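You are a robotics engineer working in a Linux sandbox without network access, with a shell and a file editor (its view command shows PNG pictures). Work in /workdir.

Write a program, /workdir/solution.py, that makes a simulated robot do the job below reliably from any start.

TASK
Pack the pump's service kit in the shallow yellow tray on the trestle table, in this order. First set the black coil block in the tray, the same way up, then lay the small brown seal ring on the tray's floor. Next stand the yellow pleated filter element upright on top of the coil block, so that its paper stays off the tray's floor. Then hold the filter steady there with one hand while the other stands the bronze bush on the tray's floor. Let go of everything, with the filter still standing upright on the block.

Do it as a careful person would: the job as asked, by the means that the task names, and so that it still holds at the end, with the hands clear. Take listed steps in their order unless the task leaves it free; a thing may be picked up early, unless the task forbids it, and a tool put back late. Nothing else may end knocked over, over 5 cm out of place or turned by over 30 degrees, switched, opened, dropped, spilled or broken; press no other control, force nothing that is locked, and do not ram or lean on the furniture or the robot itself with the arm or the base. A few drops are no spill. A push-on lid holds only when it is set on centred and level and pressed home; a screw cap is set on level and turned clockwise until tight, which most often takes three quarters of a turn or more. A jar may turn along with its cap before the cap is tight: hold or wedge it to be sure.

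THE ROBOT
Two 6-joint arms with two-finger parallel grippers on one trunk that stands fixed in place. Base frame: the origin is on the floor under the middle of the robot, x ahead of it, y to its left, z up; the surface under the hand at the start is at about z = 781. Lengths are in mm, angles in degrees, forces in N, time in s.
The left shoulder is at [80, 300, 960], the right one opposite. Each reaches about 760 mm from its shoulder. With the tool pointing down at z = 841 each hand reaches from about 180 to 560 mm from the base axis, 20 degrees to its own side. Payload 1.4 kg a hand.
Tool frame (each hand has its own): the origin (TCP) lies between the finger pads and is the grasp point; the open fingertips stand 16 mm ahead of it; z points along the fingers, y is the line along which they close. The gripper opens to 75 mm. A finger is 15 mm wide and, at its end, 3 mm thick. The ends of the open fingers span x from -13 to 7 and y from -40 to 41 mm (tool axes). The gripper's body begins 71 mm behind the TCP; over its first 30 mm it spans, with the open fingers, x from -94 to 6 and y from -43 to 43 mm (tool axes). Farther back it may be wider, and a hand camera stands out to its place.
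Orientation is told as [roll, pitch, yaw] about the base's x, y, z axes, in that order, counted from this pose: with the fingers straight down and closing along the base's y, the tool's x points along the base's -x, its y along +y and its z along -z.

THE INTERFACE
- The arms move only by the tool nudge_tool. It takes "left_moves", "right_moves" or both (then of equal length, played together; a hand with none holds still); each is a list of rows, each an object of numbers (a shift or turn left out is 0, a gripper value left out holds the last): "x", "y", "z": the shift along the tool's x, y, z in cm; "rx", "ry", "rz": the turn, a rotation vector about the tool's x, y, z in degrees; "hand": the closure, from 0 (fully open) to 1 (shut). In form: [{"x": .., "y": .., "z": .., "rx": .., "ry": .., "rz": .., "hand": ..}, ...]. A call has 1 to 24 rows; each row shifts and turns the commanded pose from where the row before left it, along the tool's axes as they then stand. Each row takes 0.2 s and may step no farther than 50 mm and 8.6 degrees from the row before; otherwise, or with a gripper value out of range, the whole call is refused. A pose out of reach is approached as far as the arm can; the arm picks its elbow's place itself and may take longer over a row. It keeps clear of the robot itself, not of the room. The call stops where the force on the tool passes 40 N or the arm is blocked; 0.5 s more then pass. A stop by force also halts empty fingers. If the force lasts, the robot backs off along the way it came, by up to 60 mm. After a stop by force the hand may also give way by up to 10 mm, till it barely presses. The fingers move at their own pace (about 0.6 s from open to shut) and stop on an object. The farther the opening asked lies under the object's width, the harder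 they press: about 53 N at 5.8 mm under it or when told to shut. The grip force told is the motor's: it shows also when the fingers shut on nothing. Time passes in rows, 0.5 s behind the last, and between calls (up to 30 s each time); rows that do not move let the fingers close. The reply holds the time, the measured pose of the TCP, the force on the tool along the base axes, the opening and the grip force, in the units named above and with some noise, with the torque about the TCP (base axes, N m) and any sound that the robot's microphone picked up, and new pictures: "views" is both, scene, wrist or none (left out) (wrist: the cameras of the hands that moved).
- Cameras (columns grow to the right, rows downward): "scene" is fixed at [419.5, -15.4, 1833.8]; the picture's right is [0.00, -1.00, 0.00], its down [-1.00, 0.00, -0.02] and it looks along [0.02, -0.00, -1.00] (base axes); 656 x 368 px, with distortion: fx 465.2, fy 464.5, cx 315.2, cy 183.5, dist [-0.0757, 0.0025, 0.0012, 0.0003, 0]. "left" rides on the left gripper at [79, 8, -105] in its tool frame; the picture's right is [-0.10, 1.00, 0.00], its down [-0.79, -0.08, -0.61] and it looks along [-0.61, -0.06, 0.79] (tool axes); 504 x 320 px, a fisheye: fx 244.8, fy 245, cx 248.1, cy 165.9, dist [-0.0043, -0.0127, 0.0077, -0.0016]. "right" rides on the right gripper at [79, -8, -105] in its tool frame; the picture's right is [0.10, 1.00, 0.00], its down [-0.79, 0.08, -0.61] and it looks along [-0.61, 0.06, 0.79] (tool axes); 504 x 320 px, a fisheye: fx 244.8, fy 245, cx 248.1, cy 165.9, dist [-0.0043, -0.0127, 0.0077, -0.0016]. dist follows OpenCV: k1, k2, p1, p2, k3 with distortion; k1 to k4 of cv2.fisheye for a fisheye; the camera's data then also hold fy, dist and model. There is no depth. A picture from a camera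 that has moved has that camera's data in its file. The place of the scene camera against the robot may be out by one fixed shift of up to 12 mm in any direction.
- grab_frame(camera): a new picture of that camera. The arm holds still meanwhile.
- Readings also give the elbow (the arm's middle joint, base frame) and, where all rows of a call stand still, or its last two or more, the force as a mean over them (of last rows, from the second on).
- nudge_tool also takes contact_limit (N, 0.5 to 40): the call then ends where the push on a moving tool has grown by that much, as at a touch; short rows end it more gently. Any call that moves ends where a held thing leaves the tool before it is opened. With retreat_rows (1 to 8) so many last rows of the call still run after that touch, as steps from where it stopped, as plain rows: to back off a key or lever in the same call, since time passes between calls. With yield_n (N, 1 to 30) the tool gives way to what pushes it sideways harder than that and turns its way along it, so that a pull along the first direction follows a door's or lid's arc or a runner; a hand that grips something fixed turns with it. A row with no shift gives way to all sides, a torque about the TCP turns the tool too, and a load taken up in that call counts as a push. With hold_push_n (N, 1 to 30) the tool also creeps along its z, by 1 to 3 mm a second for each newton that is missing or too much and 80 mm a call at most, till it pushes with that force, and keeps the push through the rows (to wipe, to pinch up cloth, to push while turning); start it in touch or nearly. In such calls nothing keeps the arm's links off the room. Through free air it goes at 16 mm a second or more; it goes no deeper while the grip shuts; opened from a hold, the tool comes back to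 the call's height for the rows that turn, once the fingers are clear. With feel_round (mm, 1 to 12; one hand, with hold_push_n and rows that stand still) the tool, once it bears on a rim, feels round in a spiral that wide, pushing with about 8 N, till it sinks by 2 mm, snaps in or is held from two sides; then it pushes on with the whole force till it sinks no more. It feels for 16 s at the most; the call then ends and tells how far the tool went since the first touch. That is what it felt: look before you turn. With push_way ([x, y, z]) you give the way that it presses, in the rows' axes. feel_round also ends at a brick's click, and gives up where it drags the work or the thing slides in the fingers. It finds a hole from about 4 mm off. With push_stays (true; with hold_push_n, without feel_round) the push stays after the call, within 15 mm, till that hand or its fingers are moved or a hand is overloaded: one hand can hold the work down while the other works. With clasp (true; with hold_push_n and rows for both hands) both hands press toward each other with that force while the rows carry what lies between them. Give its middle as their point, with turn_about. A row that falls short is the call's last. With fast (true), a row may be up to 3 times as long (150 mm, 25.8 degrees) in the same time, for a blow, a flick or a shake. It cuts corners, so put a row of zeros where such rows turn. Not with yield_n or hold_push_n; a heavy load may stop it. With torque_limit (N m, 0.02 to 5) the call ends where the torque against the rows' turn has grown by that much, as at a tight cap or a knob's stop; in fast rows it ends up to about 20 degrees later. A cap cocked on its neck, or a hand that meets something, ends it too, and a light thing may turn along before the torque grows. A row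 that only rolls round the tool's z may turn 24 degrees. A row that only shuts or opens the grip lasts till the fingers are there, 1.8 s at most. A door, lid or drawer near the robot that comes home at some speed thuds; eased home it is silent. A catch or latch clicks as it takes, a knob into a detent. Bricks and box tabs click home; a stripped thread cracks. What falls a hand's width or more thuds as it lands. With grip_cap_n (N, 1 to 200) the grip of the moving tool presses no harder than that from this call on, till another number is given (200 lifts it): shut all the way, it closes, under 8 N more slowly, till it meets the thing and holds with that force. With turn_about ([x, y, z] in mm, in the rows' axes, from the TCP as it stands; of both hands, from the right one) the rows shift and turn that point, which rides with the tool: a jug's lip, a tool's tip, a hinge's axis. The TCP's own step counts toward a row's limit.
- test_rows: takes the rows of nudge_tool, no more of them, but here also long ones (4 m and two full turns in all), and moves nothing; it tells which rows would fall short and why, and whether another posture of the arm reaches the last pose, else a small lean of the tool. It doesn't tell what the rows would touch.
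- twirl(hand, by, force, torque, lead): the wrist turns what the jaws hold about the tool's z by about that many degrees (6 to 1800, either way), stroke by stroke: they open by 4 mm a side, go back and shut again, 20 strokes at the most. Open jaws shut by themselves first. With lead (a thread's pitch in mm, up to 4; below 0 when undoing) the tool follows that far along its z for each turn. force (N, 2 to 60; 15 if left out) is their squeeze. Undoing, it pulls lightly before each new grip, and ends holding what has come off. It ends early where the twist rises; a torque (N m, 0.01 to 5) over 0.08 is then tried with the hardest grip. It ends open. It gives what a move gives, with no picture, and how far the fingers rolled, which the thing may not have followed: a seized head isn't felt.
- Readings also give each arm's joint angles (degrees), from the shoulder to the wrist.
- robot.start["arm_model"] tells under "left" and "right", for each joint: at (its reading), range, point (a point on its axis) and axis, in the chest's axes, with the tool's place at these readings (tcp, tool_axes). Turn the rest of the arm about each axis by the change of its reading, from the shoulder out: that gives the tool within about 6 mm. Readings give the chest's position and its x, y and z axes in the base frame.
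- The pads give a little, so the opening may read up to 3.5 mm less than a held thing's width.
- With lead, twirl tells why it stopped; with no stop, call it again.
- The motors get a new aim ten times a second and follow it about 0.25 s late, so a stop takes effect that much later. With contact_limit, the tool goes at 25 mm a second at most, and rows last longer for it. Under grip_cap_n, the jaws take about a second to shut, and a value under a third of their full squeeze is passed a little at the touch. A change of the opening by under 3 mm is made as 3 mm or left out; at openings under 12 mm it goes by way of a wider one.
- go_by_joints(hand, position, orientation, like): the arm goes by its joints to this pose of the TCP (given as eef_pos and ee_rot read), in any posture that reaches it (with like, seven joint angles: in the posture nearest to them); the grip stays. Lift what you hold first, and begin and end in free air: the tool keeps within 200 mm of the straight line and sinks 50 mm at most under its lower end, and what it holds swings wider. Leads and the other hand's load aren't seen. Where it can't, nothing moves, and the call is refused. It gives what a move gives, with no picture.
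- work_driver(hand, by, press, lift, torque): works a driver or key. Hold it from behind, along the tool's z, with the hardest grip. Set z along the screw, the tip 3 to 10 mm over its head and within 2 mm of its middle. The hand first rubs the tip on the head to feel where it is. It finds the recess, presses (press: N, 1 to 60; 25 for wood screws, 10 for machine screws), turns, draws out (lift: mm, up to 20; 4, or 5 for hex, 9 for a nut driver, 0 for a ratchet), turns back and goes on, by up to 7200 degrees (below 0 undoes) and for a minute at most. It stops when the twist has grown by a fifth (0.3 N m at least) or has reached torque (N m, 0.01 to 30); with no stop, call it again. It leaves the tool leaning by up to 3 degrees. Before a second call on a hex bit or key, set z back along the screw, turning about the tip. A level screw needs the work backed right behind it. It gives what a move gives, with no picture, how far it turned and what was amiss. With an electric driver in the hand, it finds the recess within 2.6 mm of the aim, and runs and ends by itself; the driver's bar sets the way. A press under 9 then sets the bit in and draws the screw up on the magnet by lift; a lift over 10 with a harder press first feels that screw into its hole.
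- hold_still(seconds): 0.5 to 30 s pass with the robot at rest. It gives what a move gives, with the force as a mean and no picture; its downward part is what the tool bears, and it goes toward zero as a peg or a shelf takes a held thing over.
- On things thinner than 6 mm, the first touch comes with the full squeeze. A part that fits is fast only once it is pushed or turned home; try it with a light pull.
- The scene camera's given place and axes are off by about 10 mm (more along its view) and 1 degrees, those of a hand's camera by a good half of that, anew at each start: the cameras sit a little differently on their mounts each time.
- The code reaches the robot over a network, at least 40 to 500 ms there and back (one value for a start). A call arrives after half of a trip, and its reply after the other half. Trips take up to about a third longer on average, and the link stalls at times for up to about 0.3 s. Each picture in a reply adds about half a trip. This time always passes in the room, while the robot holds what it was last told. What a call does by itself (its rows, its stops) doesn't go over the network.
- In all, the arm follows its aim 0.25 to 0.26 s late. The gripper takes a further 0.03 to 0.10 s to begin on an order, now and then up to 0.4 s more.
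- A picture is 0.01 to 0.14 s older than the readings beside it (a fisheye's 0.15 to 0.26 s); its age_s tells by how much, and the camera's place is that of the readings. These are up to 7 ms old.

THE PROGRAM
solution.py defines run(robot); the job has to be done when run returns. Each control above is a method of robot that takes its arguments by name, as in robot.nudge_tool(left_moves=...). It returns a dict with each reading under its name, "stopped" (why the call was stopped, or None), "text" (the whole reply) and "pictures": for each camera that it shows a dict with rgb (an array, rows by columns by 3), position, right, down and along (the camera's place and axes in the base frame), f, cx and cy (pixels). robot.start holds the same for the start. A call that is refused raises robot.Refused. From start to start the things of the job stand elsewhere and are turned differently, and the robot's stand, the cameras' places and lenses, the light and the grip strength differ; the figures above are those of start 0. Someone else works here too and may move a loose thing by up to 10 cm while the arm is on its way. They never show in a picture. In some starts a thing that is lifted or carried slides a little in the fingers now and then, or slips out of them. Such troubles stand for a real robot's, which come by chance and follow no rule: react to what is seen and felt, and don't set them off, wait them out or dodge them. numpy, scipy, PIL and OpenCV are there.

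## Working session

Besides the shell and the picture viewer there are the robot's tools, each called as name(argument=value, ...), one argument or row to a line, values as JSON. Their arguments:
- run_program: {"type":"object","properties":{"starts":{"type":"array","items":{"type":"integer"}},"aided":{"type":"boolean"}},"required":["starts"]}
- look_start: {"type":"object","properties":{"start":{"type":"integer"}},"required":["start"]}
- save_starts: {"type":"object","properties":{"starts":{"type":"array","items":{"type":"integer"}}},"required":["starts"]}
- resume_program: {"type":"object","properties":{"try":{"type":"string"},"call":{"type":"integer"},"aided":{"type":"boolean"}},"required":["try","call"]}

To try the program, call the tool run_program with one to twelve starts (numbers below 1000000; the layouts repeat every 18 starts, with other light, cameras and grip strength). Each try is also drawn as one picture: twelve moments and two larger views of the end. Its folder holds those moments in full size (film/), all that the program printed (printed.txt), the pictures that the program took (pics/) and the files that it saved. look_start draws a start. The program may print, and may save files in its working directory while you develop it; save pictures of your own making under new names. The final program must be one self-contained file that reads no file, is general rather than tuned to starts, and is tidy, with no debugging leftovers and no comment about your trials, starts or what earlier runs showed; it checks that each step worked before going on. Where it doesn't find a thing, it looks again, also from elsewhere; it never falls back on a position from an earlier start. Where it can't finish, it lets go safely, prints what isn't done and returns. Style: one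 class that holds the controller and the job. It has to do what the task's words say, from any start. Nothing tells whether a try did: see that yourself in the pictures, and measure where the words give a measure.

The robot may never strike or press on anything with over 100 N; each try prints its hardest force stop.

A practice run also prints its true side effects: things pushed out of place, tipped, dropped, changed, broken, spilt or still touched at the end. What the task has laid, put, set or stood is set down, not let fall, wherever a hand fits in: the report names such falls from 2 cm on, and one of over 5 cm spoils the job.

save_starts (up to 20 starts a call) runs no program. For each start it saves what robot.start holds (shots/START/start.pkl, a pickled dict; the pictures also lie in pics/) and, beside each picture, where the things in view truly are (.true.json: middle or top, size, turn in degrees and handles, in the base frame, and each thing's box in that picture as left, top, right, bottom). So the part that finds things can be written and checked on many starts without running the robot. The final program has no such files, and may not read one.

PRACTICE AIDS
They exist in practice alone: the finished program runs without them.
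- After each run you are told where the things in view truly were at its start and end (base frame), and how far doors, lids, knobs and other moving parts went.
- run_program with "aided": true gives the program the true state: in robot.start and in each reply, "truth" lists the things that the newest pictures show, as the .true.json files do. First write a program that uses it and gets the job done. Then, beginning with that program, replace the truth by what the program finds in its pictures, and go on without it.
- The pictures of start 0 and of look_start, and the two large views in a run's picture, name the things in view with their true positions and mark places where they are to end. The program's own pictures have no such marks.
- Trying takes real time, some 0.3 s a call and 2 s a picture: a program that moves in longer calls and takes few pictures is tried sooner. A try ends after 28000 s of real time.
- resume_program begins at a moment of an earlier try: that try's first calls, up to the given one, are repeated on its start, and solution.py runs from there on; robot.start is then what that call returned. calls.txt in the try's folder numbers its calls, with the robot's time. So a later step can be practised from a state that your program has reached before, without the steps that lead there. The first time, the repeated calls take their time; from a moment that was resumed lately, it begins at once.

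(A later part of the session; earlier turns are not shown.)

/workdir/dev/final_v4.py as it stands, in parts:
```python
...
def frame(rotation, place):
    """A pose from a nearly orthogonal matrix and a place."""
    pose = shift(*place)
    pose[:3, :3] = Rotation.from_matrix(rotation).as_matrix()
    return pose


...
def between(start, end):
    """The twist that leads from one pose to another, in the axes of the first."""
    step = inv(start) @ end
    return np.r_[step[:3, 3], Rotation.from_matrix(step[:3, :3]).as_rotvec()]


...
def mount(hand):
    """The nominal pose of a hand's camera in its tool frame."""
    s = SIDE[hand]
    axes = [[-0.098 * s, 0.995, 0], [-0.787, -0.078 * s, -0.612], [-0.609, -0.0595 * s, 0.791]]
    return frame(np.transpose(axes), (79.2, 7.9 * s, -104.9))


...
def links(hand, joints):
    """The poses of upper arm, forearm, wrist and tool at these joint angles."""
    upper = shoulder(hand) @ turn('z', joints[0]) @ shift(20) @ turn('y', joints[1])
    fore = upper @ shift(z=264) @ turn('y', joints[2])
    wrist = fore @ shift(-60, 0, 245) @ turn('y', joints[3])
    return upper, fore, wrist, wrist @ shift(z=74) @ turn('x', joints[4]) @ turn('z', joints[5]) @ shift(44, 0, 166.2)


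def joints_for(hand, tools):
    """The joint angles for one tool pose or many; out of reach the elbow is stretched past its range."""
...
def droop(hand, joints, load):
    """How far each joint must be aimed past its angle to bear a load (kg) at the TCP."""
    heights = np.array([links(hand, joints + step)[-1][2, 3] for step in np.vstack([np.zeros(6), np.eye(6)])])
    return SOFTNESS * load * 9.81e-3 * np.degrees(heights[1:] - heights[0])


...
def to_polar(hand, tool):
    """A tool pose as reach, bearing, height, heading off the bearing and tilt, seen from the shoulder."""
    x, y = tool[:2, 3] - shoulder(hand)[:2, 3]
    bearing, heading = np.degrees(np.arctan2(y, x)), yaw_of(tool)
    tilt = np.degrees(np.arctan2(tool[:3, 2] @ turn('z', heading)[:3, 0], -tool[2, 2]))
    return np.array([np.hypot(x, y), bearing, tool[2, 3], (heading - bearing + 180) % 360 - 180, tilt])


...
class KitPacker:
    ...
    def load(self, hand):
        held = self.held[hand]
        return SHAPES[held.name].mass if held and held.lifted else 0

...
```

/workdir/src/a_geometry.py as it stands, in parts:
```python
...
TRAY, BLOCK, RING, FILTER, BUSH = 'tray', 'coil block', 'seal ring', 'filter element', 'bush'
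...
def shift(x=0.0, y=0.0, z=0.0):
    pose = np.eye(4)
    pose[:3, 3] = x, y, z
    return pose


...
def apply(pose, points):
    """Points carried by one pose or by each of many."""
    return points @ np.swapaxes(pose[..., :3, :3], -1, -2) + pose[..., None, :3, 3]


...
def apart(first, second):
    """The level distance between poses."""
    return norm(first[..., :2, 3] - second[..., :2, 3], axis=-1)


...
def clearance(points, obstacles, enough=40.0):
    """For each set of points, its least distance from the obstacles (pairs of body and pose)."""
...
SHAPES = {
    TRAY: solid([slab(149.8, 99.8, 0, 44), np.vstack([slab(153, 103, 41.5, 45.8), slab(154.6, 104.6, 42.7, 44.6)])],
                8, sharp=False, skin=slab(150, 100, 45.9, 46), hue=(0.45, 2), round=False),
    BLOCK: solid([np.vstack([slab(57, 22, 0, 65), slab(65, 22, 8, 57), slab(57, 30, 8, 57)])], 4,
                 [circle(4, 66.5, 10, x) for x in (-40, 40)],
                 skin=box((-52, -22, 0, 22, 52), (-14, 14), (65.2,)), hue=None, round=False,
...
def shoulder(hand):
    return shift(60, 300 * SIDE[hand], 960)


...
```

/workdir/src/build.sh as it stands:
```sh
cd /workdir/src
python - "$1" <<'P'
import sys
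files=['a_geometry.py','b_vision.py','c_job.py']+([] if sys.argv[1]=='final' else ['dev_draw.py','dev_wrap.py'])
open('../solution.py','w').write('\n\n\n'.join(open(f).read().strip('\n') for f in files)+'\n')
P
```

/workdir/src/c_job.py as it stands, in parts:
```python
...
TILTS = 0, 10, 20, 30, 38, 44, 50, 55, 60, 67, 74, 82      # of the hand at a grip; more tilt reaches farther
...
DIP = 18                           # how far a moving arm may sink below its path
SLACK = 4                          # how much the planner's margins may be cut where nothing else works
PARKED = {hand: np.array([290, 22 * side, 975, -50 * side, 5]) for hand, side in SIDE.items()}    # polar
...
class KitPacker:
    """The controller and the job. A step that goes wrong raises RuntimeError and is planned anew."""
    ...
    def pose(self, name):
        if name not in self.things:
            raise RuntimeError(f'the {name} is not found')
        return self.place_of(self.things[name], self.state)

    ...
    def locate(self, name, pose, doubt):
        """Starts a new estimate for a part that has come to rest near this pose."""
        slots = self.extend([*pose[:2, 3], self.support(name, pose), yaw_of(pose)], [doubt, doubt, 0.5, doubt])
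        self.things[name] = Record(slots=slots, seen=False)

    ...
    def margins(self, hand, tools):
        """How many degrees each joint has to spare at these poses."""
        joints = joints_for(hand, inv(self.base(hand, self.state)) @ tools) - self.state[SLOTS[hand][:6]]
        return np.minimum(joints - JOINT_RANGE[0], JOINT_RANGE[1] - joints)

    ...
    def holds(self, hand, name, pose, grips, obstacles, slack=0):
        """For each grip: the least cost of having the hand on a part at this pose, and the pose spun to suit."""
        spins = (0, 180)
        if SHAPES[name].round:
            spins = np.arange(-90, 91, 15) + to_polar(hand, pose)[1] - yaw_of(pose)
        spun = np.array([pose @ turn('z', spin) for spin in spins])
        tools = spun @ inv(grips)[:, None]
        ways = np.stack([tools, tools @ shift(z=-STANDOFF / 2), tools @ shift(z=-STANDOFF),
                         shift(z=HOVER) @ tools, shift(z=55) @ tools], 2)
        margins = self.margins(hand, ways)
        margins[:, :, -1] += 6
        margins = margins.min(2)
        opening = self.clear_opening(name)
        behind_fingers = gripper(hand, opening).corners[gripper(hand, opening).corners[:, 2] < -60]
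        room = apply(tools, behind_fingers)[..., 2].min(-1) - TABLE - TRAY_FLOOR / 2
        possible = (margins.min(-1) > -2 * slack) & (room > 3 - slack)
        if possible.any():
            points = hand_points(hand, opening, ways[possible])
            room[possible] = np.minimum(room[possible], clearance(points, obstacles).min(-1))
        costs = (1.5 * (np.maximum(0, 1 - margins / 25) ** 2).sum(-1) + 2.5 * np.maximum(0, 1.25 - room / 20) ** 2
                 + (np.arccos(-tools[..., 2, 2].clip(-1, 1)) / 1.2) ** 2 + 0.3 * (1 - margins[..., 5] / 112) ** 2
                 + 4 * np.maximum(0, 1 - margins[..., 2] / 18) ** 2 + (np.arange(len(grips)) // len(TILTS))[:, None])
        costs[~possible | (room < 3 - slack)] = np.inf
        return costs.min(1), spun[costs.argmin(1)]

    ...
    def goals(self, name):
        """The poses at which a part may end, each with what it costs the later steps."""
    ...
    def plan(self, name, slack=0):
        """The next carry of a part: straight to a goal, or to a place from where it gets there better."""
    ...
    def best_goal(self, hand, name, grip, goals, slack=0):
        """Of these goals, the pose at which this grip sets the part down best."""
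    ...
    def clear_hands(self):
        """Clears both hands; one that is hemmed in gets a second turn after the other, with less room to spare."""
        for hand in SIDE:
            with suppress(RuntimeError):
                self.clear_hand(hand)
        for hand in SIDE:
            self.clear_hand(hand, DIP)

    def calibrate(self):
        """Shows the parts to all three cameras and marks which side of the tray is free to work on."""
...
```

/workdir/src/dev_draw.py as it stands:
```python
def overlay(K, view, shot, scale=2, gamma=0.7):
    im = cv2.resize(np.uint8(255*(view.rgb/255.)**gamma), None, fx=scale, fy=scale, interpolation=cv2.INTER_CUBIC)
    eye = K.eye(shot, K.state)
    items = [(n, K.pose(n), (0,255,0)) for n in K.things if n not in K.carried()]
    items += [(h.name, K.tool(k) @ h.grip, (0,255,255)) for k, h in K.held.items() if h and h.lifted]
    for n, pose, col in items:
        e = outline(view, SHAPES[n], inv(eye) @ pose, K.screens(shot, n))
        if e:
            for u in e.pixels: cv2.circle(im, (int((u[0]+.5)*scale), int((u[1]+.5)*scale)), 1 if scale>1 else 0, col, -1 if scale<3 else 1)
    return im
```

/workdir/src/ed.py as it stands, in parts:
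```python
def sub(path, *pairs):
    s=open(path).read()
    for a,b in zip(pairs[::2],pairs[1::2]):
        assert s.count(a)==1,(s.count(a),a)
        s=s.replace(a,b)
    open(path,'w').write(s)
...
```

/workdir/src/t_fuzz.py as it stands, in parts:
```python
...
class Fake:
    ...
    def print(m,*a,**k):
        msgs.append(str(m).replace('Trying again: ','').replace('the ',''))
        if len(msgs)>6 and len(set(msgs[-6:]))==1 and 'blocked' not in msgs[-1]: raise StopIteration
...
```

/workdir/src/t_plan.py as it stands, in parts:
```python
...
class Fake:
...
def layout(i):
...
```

```bash
cd /workdir/src; cat > t_lead3.py <<'P'
import sys,glob,json
sys.path.insert(0,'/workdir/dev')
from final_v4 import *
np.set_printoptions(precision=0,suppress=True,linewidth=200)
for d in sys.argv[1:]:
    print(d)
    for f in sorted(glob.glob(f'/workdir/runs/{d}/pics/*.json'))[11:48]:
        h=f.split('_')[-1][:-5]
        if h=='scene': print('  scene'); continue
        j=json.load(open(f))
        T=frame(np.transpose([j['right'],j['down'],j['along']]),j['position'])@inv(mount(h))
        q=joints_for(h,T); dq=droop(h,q,1.1); dd=between(T,links(h,q+dq)[-1]); p=to_polar(h,T)
        print('  ',f.split('/')[-1][:-5],T[:3,3],p,'sag %.0f idx %.0f'%(norm(dd[:3]),p[0]+6*p[4]))
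P
python t_lead3.py 015_start399 015_start409; cat t_room.py tp.sh t_fuzz.py
```

```text
015_start399
   035_left [397. 122. 978.] [381. -28. 978. -18.  40.] sag 66 idx 620
   037_left [394. 117. 879.] [381. -29. 879. -18.  40.] sag 68 idx 619
  scene
   044_left [417.  74. 985.] [422. -32. 985. -14.  46.] sag 80 idx 701
   046_left [417.  74. 877.] [422. -32. 877. -14.  46.] sag 81 idx 700
   049_left [432.  57. 850.] [444. -33. 850. -13.  46.] sag 84 idx 720
   051_left [446.  42. 836.] [465. -34. 836. -12.  47.] sag 88 idx 744
   058_left [454.  35. 861.] [475. -34. 861. -12.  48.] sag 91 idx 763
   062_left [ 443. -121.  936.] [569. -48. 936.  47.  47.] sag 87 idx 852
  scene
   070_left [451.  37. 956.] [471. -34. 956. -12.  48.] sag 90 idx 761
  scene
   077_left [455.  30. 869.] [478. -34. 869. -12.  43.] sag 85 idx 734
   080_left [456.  33. 850.] [478. -34. 850. -13.  35.] sag 76 idx 689
   088_left [427.  58. 900.] [439. -33. 900. -13.  35.] sag 69 idx 650
  scene
   094_left [419.  68. 977.] [428. -33. 977. -14.  39.] sag 70 idx 661
   096_left [418.  68. 879.] [427. -33. 879. -14.  40.] sag 74 idx 665
   100_left [436.  49. 857.] [452. -34. 857. -13.  40.] sag 79 idx 695
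   103_left [446.  39. 836.] [466. -34. 836. -13.  40.] sag 81 idx 709
   108_left [453.  33. 857.] [475. -34. 857. -12.  41.] sag 83 idx 724
   112_left [ 443. -122.  933.] [570. -48. 933.  47.  40.] sag 81 idx 812
  scene
   115_left [ 445. -119.  867.] [569. -47. 867.  48.  40.] sag 83 idx 812
   117_left [ 446. -118.  846.] [569. -47. 846.  48.  41.] sag 83 idx 812
   124_left [ 401. -115.  885.] [537. -51. 885.  51.  40.] sag 72 idx 775
  scene
   133_left [564. 299. 974.] [504.  -0. 974.  -0.  22.] sag 55 idx 636
   135_left [589. 294. 869.] [529.  -1. 869.   0.  22.] sag 64 idx 659
   138_left [602. 293. 836.] [542.  -1. 836.   0.  22.] sag 68 idx 675
   142_left [610. 294. 811.] [550.  -1. 811.   0.  22.] sag 70 idx 682
   147_left [608. 295. 815.] [548.  -1. 815.   1.  21.] sag 68 idx 672
   151_left [435.  65. 910.] [443. -32. 910.   2.  22.] sag 52 idx 576
  scene
   154_left [434.  66. 828.] [441. -32. 828.   1.  22.] sag 53 idx 573
   156_left [434.  66. 812.] [441. -32. 812.   1.  22.] sag 54 idx 574
   163_left [416.  80. 879.] [419. -32. 879.   1.  23.] sag 50 idx 554
015_start409
   041_right [399.  13. 974.] [462.  43. 974. -46.  19.] sag 43 idx 575
   043_right [415.  26. 885.] [482.  43. 885. -46.  19.] sag 49 idx 595
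  scene
   053_right [482.  63. 976.] [557.  41. 976. -43.  43.] sag 77 idx 815
   055_right [480.  66. 874.] [557.  41. 874. -44.  43.] sag 81 idx 815
   058_right [505.  64. 844.] [575.  39. 844. -42.  43.] sag 87 idx 833
   060_right [520.  61. 826.] [584.  38. 826. -41.  43.] sag 90 idx 843
   071_right [508.  77. 995.] [586.  40. 995. -43.  55.] sag 100 idx 918
  scene
   080_right [472.  62. 970.] [549.  41. 970. -42.  48.] sag 82 idx 839
   083_right [471.  61. 866.] [547.  41. 866. -42.  49.] sag 85 idx 840
   086_right [502.  64. 844.] [573.  40. 844. -40.  49.] sag 92 idx 868
   090_right [522.  62. 827.] [587.  38. 827. -39.  49.] sag 96 idx 881
  scene
   101_right [528.  62. 850.] [592.  38. 850. -39.  49.] sag 96 idx 888
   106_right [529.  60. 827.] [592.  38. 827. -39.  44.] sag 93 idx 857
   116_right [486.  66. 868.] [562.  41. 868. -41.  45.] sag 86 idx 833
  scene
   124_right [476.  62. 975.] [551.  41. 975. -41.  43.] sag 76 idx 807
   127_right [479.  64. 869.] [554.  41. 869. -41.  43.] sag 83 idx 813
   129_right [506.  63. 846.] [575.  39. 846. -40.  43.] sag 88 idx 835
   131_right [521.  59. 828.] [585.  38. 828. -39.  43.] sag 91 idx 843
   136_right [527.  57. 842.] [588.  37. 842. -38.  42.] sag 90 idx 842
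   139_right [ 570. -183.  912.] [523.  13. 912.  -6.  43.] sag 92 idx 783
  scene
   142_right [ 567. -183.  851.] [521.  13. 851.  -6.  43.] sag 93 idx 779
   144_right [ 570. -182.  839.] [524.  13. 839.  -6.  43.] sag 93 idx 781
   152_right [ 533. -185.  886.] [486.  14. 886.  -6.  45.] sag 90 idx 757
  scene
   158_left [499. 288. 969.] [439.  -2. 969.  -2.  10.] sag 37 idx 502
   161_left [524. 288. 868.] [464.  -2. 868.  -2.  11.] sag 43 idx 528
   163_left [527. 288. 829.] [467.  -1. 829.  -2.  10.] sag 44 idx 528
   166_left [533. 287. 805.] [474.  -2. 805.  -2.  11.] sag 46 idx 537
   173_left [530. 288. 819.] [470.  -2. 819.  -2.  10.] sag 44 idx 528
   176_left [465.  38. 891.] [483. -33. 891.  -2.  11.] sag 45 idx 549
  scene
   179_left [465.  36. 829.] [484. -33. 829.  -2.  11.] sag 47 idx 550
src=open('t_plan.py').read()
src=src.replace("print('%s:%s r%d h%d t%d'%(hand[0].upper(),name[:4],p[0],p[3],round(p[4])),end='')","print('%s:%s r%d h%d t%d %s'%(hand[0].upper(),name[:4],p[0],p[3],round(p[4]),rooms(hand,name,K.tool(hand))),end='')")
src=src.replace("K.grasp=grasp;","""lw=K.lower
    def lower(hand,tool): print(rooms(hand,K.held[hand].name,tool),end=''); lw(hand,tool)
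    K.lower=lower; K.grasp=grasp;""")
def rooms(hand,name,T):
    ways=np.stack([T,T@shift(z=-35),T@shift(z=-70),shift(z=25)@T]); P=hand_points(hand,K.clear_opening(name),ways)
    back=apply(inv(T),P[0])[:,2]<-45; ob=K.standing(but=name); tray=[o for o in ob if o[0] is BODIES[TRAY]]; rest=[o for o in ob if o[0] is not BODIES[TRAY]]
    return '{T %d %d P %d %d}'%(clearance(P[:,~back],tray).min(),clearance(P[:,back],tray).min(),clearance(P[:,~back],rest).min(),clearance(P[:,back],rest).min())
exec(src)
export OMP_NUM_THREADS=1
a=(); b=(); i=0; for n in "$@"; do if ((i%2)); then b+=($n); else a+=($n); fi; ((i++)); done
python t_plan.py ${a[@]} > /tmp/a.txt 2>&1 & python t_plan.py ${b[@]} > /tmp/b.txt 2>&1; wait; cat /tmp/a.txt /tmp/b.txt
import sys,pickle,json,time,builtins,traceback
src=open('t_plan.py').read()
exec(src[:src.index('class Fake')]); exec(src[src.index('def layout'):src.index('for i in map')])
class Fake:
    class Refused(Exception): pass
    def __init__(s,start,seed):
        s.start={k:v for k,v in start.items() if k!='pictures'}; s.r=dict(s.start); s.cmd={}; s.rng=np.random.default_rng(seed); s.left=8; s.last=None; s.worst=(99,)
    def put(s,h,q):
        T=links(h,q)[-1]; s.r[h+'_eef_pos']=T[:3,3]; s.r[h+'_ee_rot']=Rotation.from_matrix(T[:3,:3]@np.diag([-1,1,-1])).as_euler('xyz',degrees=True); return T
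    def nudge_tool(s,left_moves=None,right_moves=None,**kw):
        h='left' if left_moves else 'right'; T=s.cmd.setdefault(h,K.motor_pose(h)); q=K.joints(h); rows=left_moves or right_moves; held=K.held[h]; s.r['stopped']=None
        kind=None
        if s.left and K.free_table is not None and 'x' in rows[0]:
            u=s.rng.random(); kind='slip' if held and held.lifted and u<.05 else 'block' if u>.98 else None
        at=s.rng.integers(len(rows))
        for i,row in enumerate(rows):
            v=[row.get(k,0) for k in('x','y','z','rx','ry','rz')]; assert norm(v[:3])<=5 and norm(v[3:])<=8.6
            T=T@twist(np.r_[np.array(v[:3])*10,np.radians(v[3:])])
            a=joints_for(h,T); a=a-droop(h,q,K.load(h)); a=a if K.load(h) or s.r[h+'_opening']!=60 or cur!=BLOCK or not K.held[h] else q
            q=np.clip(np.clip(q,a-FRICTION*1.1,a+FRICTION*1.1),JOINT_RANGE[0]-1,JOINT_RANGE[1]+1)
            if 'hand' in row: s.r[h+'_opening']=SHAPES[cur].width if row['hand']==1 else 75*(1-row['hand'])
            s.put(h,q)
            if i%2==0 and K.free_table is not None:
                tool=K.tool(h); P=hand_points(h,K.gap(h),tool)
                if held and held.lifted: P=np.vstack([P,apply(tool@held.grip,BODIES[held.name].points)])
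                if held: s.last=held.name
                for n in tr:
                    if n==s.last and 'let_go' in [f.name for f in traceback.extract_stack()] or n in K.carried() or held and (held.name==n or held.name==FILTER and n==BLOCK): continue
                    c=float(clearance(P,[(BODIES[n],K.pose(n) if n in K.things else tr[n])]))
                    if c<s.worst[0]: s.worst=(round(c,1),h,n,[f.name for f in traceback.extract_stack()[3:-3]][-4:])
                c=float(clearance(P,K.bodies(OTHER[h])))+12
                if c<s.worst[0]: s.worst=(round(c,1),h,'other arm',[f.name for f in traceback.extract_stack()[3:-3]][-4:])
            if i==at and kind=='slip':
                P=K.tool(h)@held.grip; P=shift(*P[:2,3],K.support(held.name,P))@turn('z',yaw_of(P))
                if P[0,3]<280 or clearance(apply(shift(z=.5)@P,SHAPES[held.name].points),K.standing(but=held.name))<0 or held.name!=FILTER and P[2,3]>800: continue
                tr[held.name]=P; s.r[h+'_opening']=0; s.r['stopped']='held thing left the tool'; break
            if i==at and kind=='block': s.r['stopped']='blocked'; break
        if s.r['stopped']: s.left-=1; T=links(h,q)[-1]
        s.cmd[h]=T
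        return s.r
for i in map(int,sys.argv[1:]):
    s,tr=layout(i); F=Fake(s,i); K=KitPacker(F); t0=time.time(); cur=None; msgs=[]
    def look(cam,*w):
        for n in tr:
            if n in K.carried(): continue
            if n not in K.things: K.locate(n,tr[n],1)
            K.things[n].seen=True; tr[n]=K.pose(n)
        return set(tr)
    K.look=look; g=K.grasp
    def grasp(hand,name,grip,pose=None):
        global cur; cur=name; g(hand,name,grip,pose)
    K.grasp=grasp
    def print(m,*a,**k):
        msgs.append(str(m).replace('Trying again: ','').replace('the ',''))
        if len(msgs)>6 and len(set(msgs[-6:]))==1 and 'blocked' not in msgs[-1]: raise StopIteration
    try: K.run()
    except StopIteration: msgs.append('STUCK')
    except Exception: msgs.append(traceback.format_exc())
    builtins.print(i,'OK  ' if 'packed' in msgs[-1] else 'FAIL',msgs[:-1] if 'packed' in msgs[-1] else msgs,F.worst,'[%.0fs]'%(time.time()-t0),flush=True)
    print=builtins.print
```

```bash
cd /workdir/src; cat t_plan.py; cat ed.py
```

```text
import sys,pickle,json,time
exec(open('a_geometry.py').read()+open('b_vision.py').read()+open('c_job.py').read())
np.set_printoptions(precision=0,suppress=True,linewidth=200)
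NAMES={'kit tray':TRAY,'coil block':BLOCK,'small shaft seal':RING,'filter element':FILTER,'large bronze bush':BUSH}
class Fake:
    class Refused(Exception): pass
    def __init__(s,start):
        s.start={k:v for k,v in start.items() if k!='pictures'}; s.r=dict(s.start); s.t=0; s.calls=0; s.cmd={}
    def nudge_tool(s,left_moves=None,right_moves=None,**kw):
        h='left' if left_moves else 'right'; T=s.cmd.setdefault(h,K.motor_pose(h)); s.calls+=1; q=K.joints(h)
        for row in left_moves or right_moves:
            v=[row.get(k,0) for k in('x','y','z','rx','ry','rz')]; assert norm(v[:3])<=5 and norm(v[3:])<=8.6
            T=T@twist(np.r_[np.array(v[:3])*10,np.radians(v[3:])]); s.t+=.2
            a=joints_for(h,T); a=a-droop(h,q,K.load(h)); a=a if K.load(h) or s.r[h+'_opening']!=60 or cur!=BLOCK or not K.held[h] else q; q=np.clip(q,a-FRICTION*1.1,a+FRICTION*1.1)
            if 'hand' in row: s.r[h+'_opening']=SHAPES[cur].width if row['hand']==1 else 75*(1-row['hand'])
        s.cmd[h]=T; T=links(h,q)[-1]; s.r[h+'_eef_pos']=T[:3,3]; s.r[h+'_ee_rot']=Rotation.from_matrix(T[:3,:3]@np.diag([-1,1,-1])).as_euler('xyz',degrees=True); s.r['stopped']=None; s.t+=.5
        return s.r
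def layout(i):
    if i<18: src=i
    else: src=i%18
    tr={NAMES[t['name']]:shift(*t['centre'][:2],TABLE)@turn('z',t['yaw']) for t in json.load(open(f'../shots/{src}/pics/000_scene.true.json'))['things'] if t['name'] in NAMES}
    if i==1003: tr=layout(3)[1]; tr[BUSH]=shift(15,-3)@tr[BUSH]; src=3
    elif i>=18:
        rng=np.random.default_rng(i); n=list(SHAPES)[rng.integers(5)]
        while 1:
            a=rng.uniform(0,7); d=rng.uniform(40,100); T=shift(d*np.cos(a),d*np.sin(a))@tr[n]
            if clearance(apply(T,SHAPES[n].points),[(SHAPES[m],tr[m]) for m in tr if m!=n])>10 and T[0,3]>290: tr[n]=T; print('moved',n,T[:2,3],end=' '); break
    return pickle.load(open(f'../shots/{src}/start.pkl','rb')),tr
for i in map(int,sys.argv[1:]):
    s,tr=layout(i); F=Fake(s); K=KitPacker(F); t0=time.time(); looks=[0]
    def look(cam,*w):
        looks[0]+=1
        for n in tr:
            if n not in K.things: K.locate(n,tr[n],1)
            K.things[n].seen=True
        return set(tr)
    K.look=look; g=K.grasp; lg=K.let_go
    def grasp(hand,name,grip,pose=None):
        global cur; cur=name; g(hand,name,grip,pose); p=to_polar(hand,K.tool(hand)); print('%s:%s r%d h%d t%d'%(hand[0].upper(),name[:4],p[0],p[3],round(p[4])),end='')
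    def let_go(hand):
        n=K.held[hand].name; p=to_polar(hand,K.tool(hand)); T=K.tool(hand)@K.held[hand].grip; q=(inv(K.pose(TRAY))@T)[:2,3]*np.sign(K.pose(TRAY)[0,0])
        print(' > r%d h%d %s'%(p[0],p[3],q if K.lies_over(TRAY,T,TRAY_INSIDE) else 'RELAY'),end=' | '); lg(hand)
    K.grasp=grasp; K.let_go=let_go
    import builtins; n=[0]
    def print(*a,**k):
        builtins.print(*a,**k)
        if str(a[0]).startswith('Trying'):
            n[0]+=1
            if n[0]>2: raise StopIteration
    print(i,end=' ')
    try: K.run()
    except StopIteration: pass
    pass; print('[%.0fs]'%(time.time()-t0),end=' ',flush=True)
def sub(path, *pairs):
    s=open(path).read()
    for a,b in zip(pairs[::2],pairs[1::2]):
        assert s.count(a)==1,(s.count(a),a)
        s=s.replace(a,b)
    open(path,'w').write(s)
def method(path,name,text):
    import re
    s=open(path).read()
    m=re.search(r'^( *)(@\w+.*\n *)?def '+name+r'\(',s,re.M); assert m,name
    ind=m.group(1)
    body=s.index('def '+name+'(',m.start())
    e=re.search(r'\n\n+(?= {0,%d}\S)'%len(ind),s[body:]); end=body+e.start()
    new=text.strip('\n')
    s=s[:m.start()]+new+s[end:] if new else s[:m.start()]+s[body+e.end():]
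    open(path,'w').write(s)
```

```bash
cd /workdir/src; export OMP_NUM_THREADS=1 PYTHONPATH=$PYTHONPATH:.; cp c_job.py /workdir/dev/c_job_v4.py; python - <<'P'
from ed import *
sub('c_job.py',
"""        costs = (1.5 * (np.maximum(0, 1 - margins / 25) ** 2).sum(-1) + 2.5 * np.maximum(0, 1.25 - room / 20) ** 2
                 + (np.arccos(-tools[..., 2, 2].clip(-1, 1)) / 1.2) ** 2 + 0.3 * (1 - margins[..., 5] / 112) ** 2
""",
"""        tilts = np.degrees(np.arccos(-tools[..., 2, 2].clip(-1, 1)))
        strain = SHAPES[name].mass * (apart(tools, shoulder(hand)) + 8 * tilts)
        costs = (1.5 * (np.maximum(0, 1 - margins / 25) ** 2).sum(-1) + 2.5 * np.maximum(0, 1.25 - room / 20) ** 2
                 + (tilts / 68.75) ** 2 + (np.maximum(0, strain - STRAIN) / 44) ** 2
                 + 0.3 * (1 - margins[..., 5] / 112) ** 2
""",
"""SLACK = 4 """,
"""STRAIN = 915                       # load times leverage (kg mm) past which an arm trails its aim so far that it stops
SLACK = 4 """)
P
cat > t_block.py <<'P'
src=open('t_plan.py').read()
exec(src[:src.index('for i in map')])
for i in map(int,sys.argv[1:]):
    s,tr=layout(i); F=Fake(s); K=KitPacker(F)
    def look(cam,*w):
        for n in tr:
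            if n not in K.things: K.locate(n,tr[n],1)
            K.things[n].seen=True
        return set(tr)
    K.look=look; cur=None; K.clear_hands(); K.calibrate(); rng=np.random.default_rng(i)
    for k in range(7):
        T=tr[BLOCK]
        while k:
            a=rng.uniform(0,7); d=rng.uniform(40,100); T=shift(d*np.cos(a),d*np.sin(a))@tr[BLOCK]
            if clearance(apply(T,SHAPES[BLOCK].points),[(SHAPES[m],tr[m]) for m in tr if m!=BLOCK])>10 and T[0,3]>320: break
        res=[]
        for STRAIN in (9999,915):
            K.locate(BLOCK,T,1); K.tried={}; out=''
            try:
                for _ in range(4):
                    leg=K.plan(BLOCK); h=leg.hand
                    a=to_polar(h,K.best_goal(h,BLOCK,leg.grip,[(0,K.pose(BLOCK))])@inv(leg.grip))
                    g=K.best_goal(h,BLOCK,leg.grip,K.goals(BLOCK) if leg.relay is None else [(0,leg.relay)]); b=to_polar(h,g@inv(leg.grip))
                    out+='%s t%d r%d>%d [%d] '%(h[0].upper(),round(a[4]),a[0],b[0],max(a[0],b[0])+8*a[4])
                    if leg.relay is None: out+=str((inv(K.pose(TRAY))@g)[:2,3]*np.sign(K.pose(TRAY)[0,0])); break
                    K.locate(BLOCK,g,1)
            except RuntimeError as e: out+=str(e)
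            res.append(out)
        print(i,k,T[:2,3],res[0],'' if res[0]==res[1] else ' ==> '+res[1],flush=True)
P
(timeout 560 python t_block.py 0 1 2 3 4 5 6 7 8 > /tmp/a.txt 2>&1 &) ; timeout 560 python t_block.py 9 10 11 12 13 14 15 16 17 > /tmp/b.txt 2>&1; sleep 5; cat /tmp/a.txt /tmp/b.txt
```

```text
0 0 [465.  -8.] R t30 r499>549 [789] [  0. -38.] 
0 1 [451. -62.] R t30 r457>549 [789] [  0. -38.] 
0 2 [504.   4.] R t30 r538>549 [789] [  0. -38.] 
0 3 [544. -61.] R t30 r539>549 [789] [  0. -38.] 
0 4 [427. -83.] R t30 r426>549 [789] [  0. -38.] 
0 5 [389. -67.] R t30 r403>549 [789] [  0. -38.] 
0 6 [499. -30.] R t30 r515>549 [789] [  0. -38.] 
1 0 [491.  28.] R t38 r541>568 [872] [ 60. -38.] 
1 1 [403. -13.] R t30 r447>568 [808] [ 60. -38.] 
1 2 [543. 110.] L t30 r518>526 [766] R t30 r538>568 [808] [ 60. -38.] 
1 3 [459.   1.] R t30 r500>568 [808] [ 60. -38.] 
1 4 [529.  80.] L t30 r518>544 [784] R t30 r521>568 [808] [ 60. -38.] 
1 5 [499.  83.] L t20 r489>496 [656] R t30 r472>568 [808] [ 60. -38.] 
1 6 [395.   3.] R t30 r452>568 [808] [ 60. -38.] 
2 0 [368.  21.] R t10 r444>417 [524] [ 60. -38.] 
2 1 [353.  77.] R t20 r477>417 [637] [ 60. -38.] 
2 2 [406.  -4.] R t20 r455>417 [615] [ 60. -38.] 
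2 3 [327. -52.] R t10 r364>417 [497] [ 60. -38.] 
2 4 [379.  63.] R t20 r483>417 [643] [ 60. -38.] 
2 5 [340.  96.] R t20 r484>417 [644] [ 60. -38.] 
2 6 [334. -14.] R t10 r395>417 [497] [ 60. -38.] 
3 0 [424.  92.] L t38 r419>561 [865] [-60.  38.] 
3 1 [469. 123.] L t38 r445>561 [865] [-60.  38.] 
3 2 [483.  45.] L t50 r493>561 [961] [-60.  38.]  ==> L t38 r493>561 [865] [-60.  38.]
3 3 [476. 132.] L t38 r448>561 [865] [-60.  38.] 
3 4 [376.  82.] L t38 r383>561 [865] [-60.  38.] 
3 5 [444.  49.] L t38 r458>561 [865] [-60.  38.] 
3 6 [359. 120.] L t38 r348>561 [865] [-60.  38.] 
4 0 [415. 100.] R t20 r534>383 [694] [-60. -38.] 
4 1 [482. 122.] R t38 r596>383 [900] [-60. -38.]  ==> L t30 r458>515 [755] [-60.  38.]
4 2 [453. 123.] R t30 r577>383 [817] [-60. -38.] 
4 3 [387.  44.] R t10 r474>383 [554] [-60. -38.] 
4 4 [455.  69.] R t20 r539>383 [699] [-60. -38.] 
4 5 [486.  87.] R t30 r575>383 [815] [-60. -38.] 
4 6 [484. 102.] R t38 r584>383 [888] [-60. -38.]  ==> R t30 r584>383 [824] [-60. -38.]
5 0 [413.  99.] R t30 r532>544 [784] [ 60. -38.] 
5 1 [484.  46.] R t30 r546>544 [786] [ 60. -38.] 
5 2 [362.  73.] R t30 r480>544 [784] [ 60. -38.] 
5 3 [472. 122.] R t38 r589>544 [893] [ 60. -38.] 
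5 4 [372. 111.] R t30 r515>544 [784] [ 60. -38.] 
5 5 [405.  46.] R t30 r488>544 [784] [ 60. -38.] 
5 6 [504.  99.] R t38 r596>544 [900] [ 60. -38.]  ==> L t20 r487>389 [647] R t30 r554>544 [794] [ 60. -38.]
6 0 [454.   3.] R t20 r497>345 [657] [-60. -38.] 
6 1 [401.  36.] R t20 r478>345 [638] [-60. -38.] 
6 2 [517.  49.] R t38 r574>345 [878] [-60. -38.] 
6 3 [539.  35.] R t38 r584>345 [888] [-60. -38.] 
6 4 [553.   9.] R t38 r581>345 [885] [-60. -38.] 
6 5 [504.  20.] R t30 r547>345 [787] [-60. -38.] 
6 6 [472.  70.] R t30 r554>345 [794] [-60. -38.] 
7 0 [367.  82.] R t20 r490>510 [670] [ 60. -38.] 
7 1 [336.  -7.] R t20 r402>510 [670] [ 60. -38.] 
7 2 [320. 162.] L t10 r294>394 [474] R t20 r489>510 [670] [ 60. -38.] 
7 3 [456.  85.] R t55 r552>510 [992] [ 60. -38.]  ==> R t30 r552>510 [792] [ 60. -38.]
7 4 [337. 130.] R t20 r511>510 [671] [ 60. -38.] 
7 5 [353. 147.] R t20 r534>510 [694] [ 60. -38.] 
7 6 [435. 137.] R t38 r576>510 [880] [ 60. -38.] 
8 0 [456.  29.] R t20 r514>492 [674] [ 60. -38.] 
8 1 [391. 104.] R t20 r521>492 [681] [ 60. -38.] 
8 2 [402.  98.] R t20 r525>492 [685] [ 60. -38.] 
8 3 [518.  17.] R t30 r557>492 [797] [ 60. -38.] 
8 4 [394.  34.] R t20 r472>492 [652] [ 60. -38.] 
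8 5 [506.  76.] R t38 r583>492 [887] [ 60. -38.] 
8 6 [449.  84.] R t30 r546>492 [786] [ 60. -38.] 
9 0 [539. 132.] L t38 r507>558 [862] [-60.  38.] 
9 1 [595. 121.] L t38 r564>558 [868] [-60.  38.]  ==> L t30 r564>460 [804] R t20 r509>491 [669] [ 60. -38.]
9 2 [631. 108.] L t38 r602>558 [906] [-60.  38.] 
9 3 [604. 144.] L t38 r565>558 [869] [-60.  38.]  ==> L t30 r565>460 [805] R t20 r509>491 [669] [ 60. -38.]
9 4 [496. 121.] L t38 r471>558 [862] [-60.  38.] 
9 5 [629. 136.] L t38 r592>558 [896] [-60.  38.] 
9 6 [611. 181.] L t38 r563>558 [867] [-60.  38.]  ==> L t30 r563>460 [803] R t20 r509>491 [669] [ 60. -38.]
10 0 [435.  84.] R t30 r536>363 [776] [-60. -38.] 
10 1 [483. 105.] L t38 r465>556 [860] [-60. -38.] 
10 2 [478.  61.] R t30 r552>363 [792] [-60. -38.] 
10 3 [392.  63.] R t20 r491>363 [651] [-60. -38.] 
10 4 [488.  55.] R t30 r555>363 [795] [-60. -38.] 
10 5 [480. 156.] L t38 r443>556 [860] [-60. -38.] 
10 6 [488. 162.] L t38 r449>556 [860] [-60. -38.] 
11 0 [456.  97.] R t30 r560>476 [800] [-60. -38.] 
11 1 [499. 152.] R t44 r630>591 [982] [ 60. -38.]  ==> L t38 r463>587 [891] [-60.  38.]
11 2 [505. 179.] R t50 r653>591 [1053] [ 60. -38.]  ==> R t50 r653>476 [1053] [-60. -38.]
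11 3 [498. 120.] R t38 r606>591 [910] [ 60. -38.]  ==> L t20 r473>376 [633] R t30 r578>476 [818] [-60. -38.]
11 4 [528. 124.] L t20 r500>404 [660] R t38 r596>591 [900] [ 60. -38.]  ==> L t30 r500>376 [740] R t30 r578>476 [818] [-60. -38.]
11 5 [506. 169.] R t50 r646>591 [1046] [ 60. -38.]  ==> L t10 r464>376 [544] R t30 r578>476 [818] [-60. -38.]
11 6 [500. 126.] L t20 r472>376 [632] R t38 r578>591 [895] [ 60. -38.]  ==> L t20 r472>376 [632] R t30 r578>476 [818] [-60. -38.]
12 0 [375. 126.] R t20 r529>529 [689] [ 60. -38.] 
12 1 [357. 221.] L t10 r307>403 [483] R t20 r531>529 [691] [ 60. -38.] 
12 2 [387. 175.] R t38 r577>529 [881] [ 60. -38.] 
12 3 [334. 160.] R t20 r535>529 [695] [ 60. -38.] 
12 4 [374.  79.] R t20 r492>529 [689] [ 60. -38.] 
12 5 [363. 176.] R t30 r563>529 [803] [ 60. -38.] 
12 6 [373.  29.] R t20 r454>529 [689] [ 60. -38.] 
13 0 [437.  28.] R t20 r499>523 [683] [ 60. -38.] 
13 1 [520.  78.] R t44 r595>523 [947] [ 60. -38.]  ==> L t38 r510>566 [870] [-60.  38.]
13 2 [536.  37.] R t38 r582>523 [886] [ 60. -38.] 
13 3 [400. 109.] R t30 r531>523 [771] [ 60. -38.] 
13 4 [493.  64.] R t38 r565>523 [869] [ 60. -38.] 
13 5 [395.   6.] R t20 r454>523 [683] [ 60. -38.] 
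13 6 [423. 113.] R t38 r549>523 [853] [ 60. -38.] 
14 0 [355.  72.] R t20 r474>462 [634] [ 60. -38.] 
14 1 [410.  44.] R t20 r490>462 [650] [ 60. -38.] 
14 2 [339.   1.] R t10 r410>462 [542] [ 60. -38.] 
14 3 [403.   5.] R t20 r459>462 [622] [ 60. -38.] 
14 4 [376.  34.] R t20 r459>462 [622] [ 60. -38.] 
14 5 [353. 151.] L t30 r328>539 [779] [-60.  38.] 
14 6 [405. 101.] L t30 r398>539 [779] [-60.  38.] 
15 0 [459.  23.] R t20 r513>441 [673] [ 60. -38.] 
15 1 [427.  51.] R t20 r508>441 [668] [ 60. -38.] 
15 2 [427. -14.] R t20 r465>441 [625] [ 60. -38.] 
15 3 [478. -35.] R t20 r495>441 [655] [ 60. -38.] 
15 4 [361.  17.] R t10 r437>441 [521] [ 60. -38.] 
15 5 [521. -43.] R t20 r528>441 [688] [ 60. -38.] 
15 6 [388. -42.] R t10 r417>441 [521] [ 60. -38.] 
16 0 [297. 130.] R t10 r490>281 [570] [-60. -38.] 
16 1 [345. 167.] R t30 r547>393 [787] [ 60. -38.] 
16 2 [387. 115.] R t20 r528>393 [688] [ 60. -38.] 
16 3 [381. 157.] R t30 r558>393 [798] [ 60. -38.] 
16 4 [335. 202.] R t30 r572>393 [812] [ 60. -38.] 
16 5 [387. 171.] R t30 r573>393 [813] [ 60. -38.] 
16 6 [350. 153.] R t20 r537>393 [697] [ 60. -38.] 
```

```bash
cd /workdir/src; export OMP_NUM_THREADS=1 PYTHONPATH=$PYTHONPATH:.; python - <<'P'
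from ed import *
sub('c_job.py',
"""        costs = (1.5 * (np.maximum(0, 1 - margins / 25) ** 2).sum(-1) + 2.5 * np.maximum(0, 1.25 - room / 20) ** 2
                 + (tilts / 68.75) ** 2 + (np.maximum(0, strain - STRAIN) / 44) ** 2
                 + 0.3 * (1 - margins[..., 5] / 112) ** 2
""",
"""        costs = (1.5 * (np.maximum(0, 1 - margins / 25) ** 2).sum(-1) + 2.5 * np.maximum(0, 1.25 - room / 20) ** 2
                 + (tilts / 69) ** 2 + (np.maximum(0, strain - STRAIN) / 25) ** 2 + 0.3 * (1 - margins[..., 5] / 112) ** 2
""",
"""STRAIN = 915                       # load times leverage (kg mm) past which an arm trails its aim so far that it stops
""","""STRAIN = 940                       # the load times leverage (kg mm) that the soft arm still carries well
""")
P
python - <<'P'
from ed import *
sub('c_job.py',
"""                 + (tilts / 69) ** 2 + (np.maximum(0, strain - STRAIN) / 25) ** 2 + 0.3 * (1 - margins[..., 5] / 112) ** 2
                 + 4 * np.maximum(0, 1 - margins[..., 2] / 18) ** 2 + (np.arange(len(grips)) // len(TILTS))[:, None])
""",
"""                 + 0.3 * (1 - margins[..., 5] / 112) ** 2 + 4 * np.maximum(0, 1 - margins[..., 2] / 18) ** 2
                 + (tilts / 69) ** 2 + (np.maximum(0, strain - STRAIN) / 25) ** 2
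                 + (np.arange(len(grips)) // len(TILTS))[:, None])
""")
P
sed -i 's/(9999,915)/(9999,940)/' t_block.py; bash build.sh; diff /workdir/dev/c_job_v4.py c_job.py
(timeout 500 python t_block.py 1 3 4 5 6 17 > /tmp/a.txt 2>&1 &) ; timeout 500 python t_block.py 8 9 11 12 13 > /tmp/b.txt 2>&1; sleep 40; cat /tmp/a.txt /tmp/b.txt | grep -E "==>|\[(8[7-9]|9|1[0-9]{3})"; grep -n "" /workdir/runs/015_start399/calls.txt | sed -n 24,40p | tr '\n' ';'; echo;  grep -n "" /workdir/runs/015_start409/calls.txt | sed -n 24,44p | tr '\n' ';'
```

```text
12a13
> STRAIN = 940                       # the load times leverage (kg mm) that the soft arm still carries well
495a497,498
>         tilts = np.degrees(np.arccos(-tools[..., 2, 2].clip(-1, 1)))
>         strain = SHAPES[name].mass * (apart(tools, shoulder(hand)) + 8 * tilts)
497,498c500,502
<                  + (np.arccos(-tools[..., 2, 2].clip(-1, 1)) / 1.2) ** 2 + 0.3 * (1 - margins[..., 5] / 112) ** 2
<                  + 4 * np.maximum(0, 1 - margins[..., 2] / 18) ** 2 + (np.arange(len(grips)) // len(TILTS))[:, None])
---
>                  + 0.3 * (1 - margins[..., 5] / 112) ** 2 + 4 * np.maximum(0, 1 - margins[..., 2] / 18) ** 2
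>                  + (tilts / 69) ** 2 + (np.maximum(0, strain - STRAIN) / 25) ** 2
>                  + (np.arange(len(grips)) // len(TILTS))[:, None])
1 0 [491.  28.] R t38 r541>568 [872] [ 60. -38.] 
3 2 [483.  45.] L t50 r493>561 [961] [-60.  38.]  ==> L t38 r493>561 [865] [-60.  38.]
4 1 [482. 122.] R t38 r596>383 [900] [-60. -38.]  ==> L t30 r458>515 [755] [-60.  38.]
4 2 [453. 123.] R t38 r577>383 [881] [-60. -38.]  ==> R t30 r577>383 [817] [-60. -38.]
4 6 [484. 102.] R t38 r584>383 [888] [-60. -38.]  ==> R t30 r584>383 [824] [-60. -38.]
5 3 [472. 122.] R t38 r589>544 [893] [ 60. -38.] 
5 6 [504.  99.] R t38 r596>544 [900] [ 60. -38.]  ==> L t20 r487>389 [647] R t30 r554>544 [794] [ 60. -38.]
6 2 [517.  49.] R t38 r574>345 [878] [-60. -38.] 
6 3 [539.  35.] R t38 r584>345 [888] [-60. -38.]  ==> L t30 r547>416 [787] R t30 r573>345 [813] [-60. -38.]
6 4 [553.   9.] R t38 r581>345 [885] [-60. -38.] 
8 5 [506.  76.] R t38 r583>492 [887] [ 60. -38.] 
9 2 [631. 108.] L t38 r602>558 [906] [-60.  38.] 
9 5 [629. 136.] L t38 r592>558 [896] [-60.  38.] 
11 1 [499. 152.] R t44 r630>591 [982] [ 60. -38.]  ==> L t38 r463>587 [891] [-60.  38.]
11 2 [505. 179.] R t50 r653>591 [1053] [ 60. -38.]  ==> R t50 r653>476 [1053] [-60. -38.]
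11 3 [498. 120.] R t38 r606>591 [910] [ 60. -38.]  ==> L t20 r473>376 [633] R t30 r578>476 [818] [-60. -38.]
11 4 [528. 124.] L t20 r500>404 [660] R t38 r596>591 [900] [ 60. -38.]  ==> L t30 r500>376 [740] R t30 r578>476 [818] [-60. -38.]
11 5 [506. 169.] R t50 r646>591 [1046] [ 60. -38.]  ==> L t10 r464>376 [544] R t30 r578>476 [818] [-60. -38.]
11 6 [500. 126.] L t20 r472>376 [632] R t38 r578>591 [895] [ 60. -38.]  ==> L t20 r472>376 [632] R t30 r578>476 [818] [-60. -38.]
12 2 [387. 175.] R t38 r577>529 [881] [ 60. -38.] 
13 1 [520.  78.] R t44 r595>523 [947] [ 60. -38.]  ==> L t38 r510>566 [870] [-60.  38.]
13 2 [536.  37.] R t38 r582>523 [886] [ 60. -38.] 
24:24 56.8 s grab_frame;25:25 91.2 s nudge_tool;26:26 91.4 s grab_frame;27:27 94.5 s nudge_tool;28:28 94.7 s grab_frame;29:29 97.6 s nudge_tool;30:30 101.9 s nudge_tool;31:31 102.1 s grab_frame;32:32 108.7 s nudge_tool;33:33 108.8 s grab_frame;34:34 111.8 s nudge_tool;35:35 112.0 s grab_frame;36:36 114.9 s nudge_tool;37:37 115.0 s grab_frame;38:38 118.3 s nudge_tool;39:39 118.5 s grab_frame;40:40 121.0 s nudge_tool;
24:24 65.2 s nudge_tool;25:25 66.6 s nudge_tool;26:26 68.3 s nudge_tool;27:27 68.6 s grab_frame;28:28 104.4 s nudge_tool;29:29 105.5 s nudge_tool;30:30 105.8 s grab_frame;31:31 109.1 s nudge_tool;32:32 109.5 s grab_frame;33:33 112.9 s nudge_tool;34:34 118.6 s nudge_tool;35:35 119.6 s nudge_tool;36:36 120.0 s grab_frame;37:37 127.2 s nudge_tool;38:38 129.3 s nudge_tool;39:39 129.6 s grab_frame;40:40 133.4 s nudge_tool;41:41 133.8 s grab_frame;42:42 137.3 s nudge_tool;43:43 137.7 s grab_frame;44:44 141.2 s nudge_tool;
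```

resume_program(
  try="015_start400",
  call=36,
  aided=true,
)

```text
start 400: the program ran to its end; ended at 617 s after 175 calls; force stops 0; side effects: none; picture: runs/020_start400/film.png
truly, at the start (base frame, mm): coil block middle [415.0, 100.0, 813.0], turned -153.0 degrees; kit tray middle [470.0, -112.0, 803.0], turned 9.0 degrees; small shaft seal middle [446.0, 238.0, 786.0], turned -56.0 degrees; filter element middle [648.0, 89.0, 841.0], turned -64.0 degrees; large bronze bush middle [685.0, 241.0, 798.0], turned -58.0 degrees; gear pump middle [492.0, -379.0, 837.0], turned -80.0 degrees; yellow rag middle [553.0, -567.0, 792.0], its own corners [[471.0, -515.0, 784.0], [470.0, -527.0, 789.0], [457.0, -537.0, 791.0], [475.0, -513.0, 801.0]], 28% lying open
truly, at the end (base frame, mm): coil block middle [405.0, -83.0, 817.0], turned -171.0 degrees; kit tray middle [470.0, -112.0, 803.0], turned 9.0 degrees; small shaft seal middle [419.0, -163.0, 790.0], turned -129.0 degrees; filter element middle [407.0, -88.0, 910.0], turned -93.0 degrees; large bronze bush middle [562.0, -86.0, 802.0], turned -121.0 degrees; gear pump middle [492.0, -379.0, 837.0], turned -80.0 degrees; yellow rag middle [553.0, -567.0, 792.0], its own corners [[471.0, -515.0, 784.0], [470.0, -527.0, 789.0], [457.0, -537.0, 791.0], [475.0, -513.0, 801.0]], 28% lying open
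The kit is packed.
```

resume_program(
  try="015_start409",
  call=35,
  aided=true,
)

```text
start 409: the program ran to its end; ended at 981 s after 308 calls; force stops 0; side effects: none; picture: runs/021_start409/film.png
truly, at the start (base frame, mm): coil block middle [437.0, 28.0, 813.0], turned 175.0 degrees; kit tray middle [506.0, -149.0, 803.0], turned 6.0 degrees; small shaft seal middle [534.0, 289.0, 786.0], turned 174.0 degrees; filter element middle [687.0, 47.0, 841.0], turned 51.0 degrees; large bronze bush middle [544.0, 172.0, 798.0], turned 41.0 degrees; gear pump middle [542.0, -379.0, 837.0], turned -80.0 degrees; yellow rag middle [603.0, -567.0, 792.0], its own corners [[521.0, -515.0, 784.0], [520.0, -527.0, 789.0], [507.0, -537.0, 791.0], [525.0, -513.0, 801.0]], 28% lying open
truly, at the end (base frame, mm): coil block middle [444.0, -110.0, 817.0], turned -178.0 degrees; kit tray middle [506.0, -149.0, 803.0], turned 6.0 degrees; small shaft seal middle [407.0, -199.0, 790.0], turned 123.0 degrees; filter element middle [444.0, -115.0, 910.0], turned 30.0 degrees; large bronze bush middle [599.0, -103.0, 802.0], turned 57.0 degrees; gear pump middle [542.0, -379.0, 837.0], turned -80.0 degrees; yellow rag middle [603.0, -567.0, 792.0], its own corners [[521.0, -515.0, 784.0], [520.0, -527.0, 789.0], [507.0, -537.0, 791.0], [525.0, -513.0, 801.0]], 28% lying open
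Trying again: the coil block is not in the fingers.
Trying again: the coil block is not in the fingers.
The kit is packed.
```

resume_program(
  try="015_start399",
  call=30,
  aided=true,
)

```text
start 399: the program ran to its end; ended at 799 s after 256 calls; force stops 0; side effects: none; picture: runs/022_start399/film.png
truly, at the start (base frame, mm): coil block middle [424.0, 92.0, 813.0], turned -47.0 degrees; kit tray middle [504.0, -148.0, 803.0], turned 179.0 degrees; small shaft seal middle [615.0, 296.0, 786.0], turned 94.0 degrees; filter element middle [577.0, 87.0, 841.0], turned 165.0 degrees; large bronze bush middle [762.0, 222.0, 798.0], turned 13.0 degrees; gear pump middle [542.0, -379.0, 837.0], turned -80.0 degrees; yellow rag middle [603.0, -567.0, 792.0], its own corners [[521.0, -515.0, 784.0], [520.0, -527.0, 789.0], [507.0, -537.0, 791.0], [525.0, -513.0, 801.0]], 28% lying open
truly, at the end (base frame, mm): coil block middle [445.0, -109.0, 817.0], turned -1.0 degrees; kit tray middle [504.0, -148.0, 803.0], turned 179.0 degrees; small shaft seal middle [501.0, -188.0, 790.0], turned -47.0 degrees; filter element middle [448.0, -112.0, 910.0], turned 146.0 degrees; large bronze bush middle [610.0, -165.0, 802.0], turned -4.0 degrees; gear pump middle [542.0, -379.0, 837.0], turned -80.0 degrees; yellow rag middle [603.0, -567.0, 792.0], its own corners [[521.0, -515.0, 784.0], [520.0, -527.0, 789.0], [507.0, -537.0, 791.0], [525.0, -513.0, 801.0]], 28% lying open
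The kit is packed.
```

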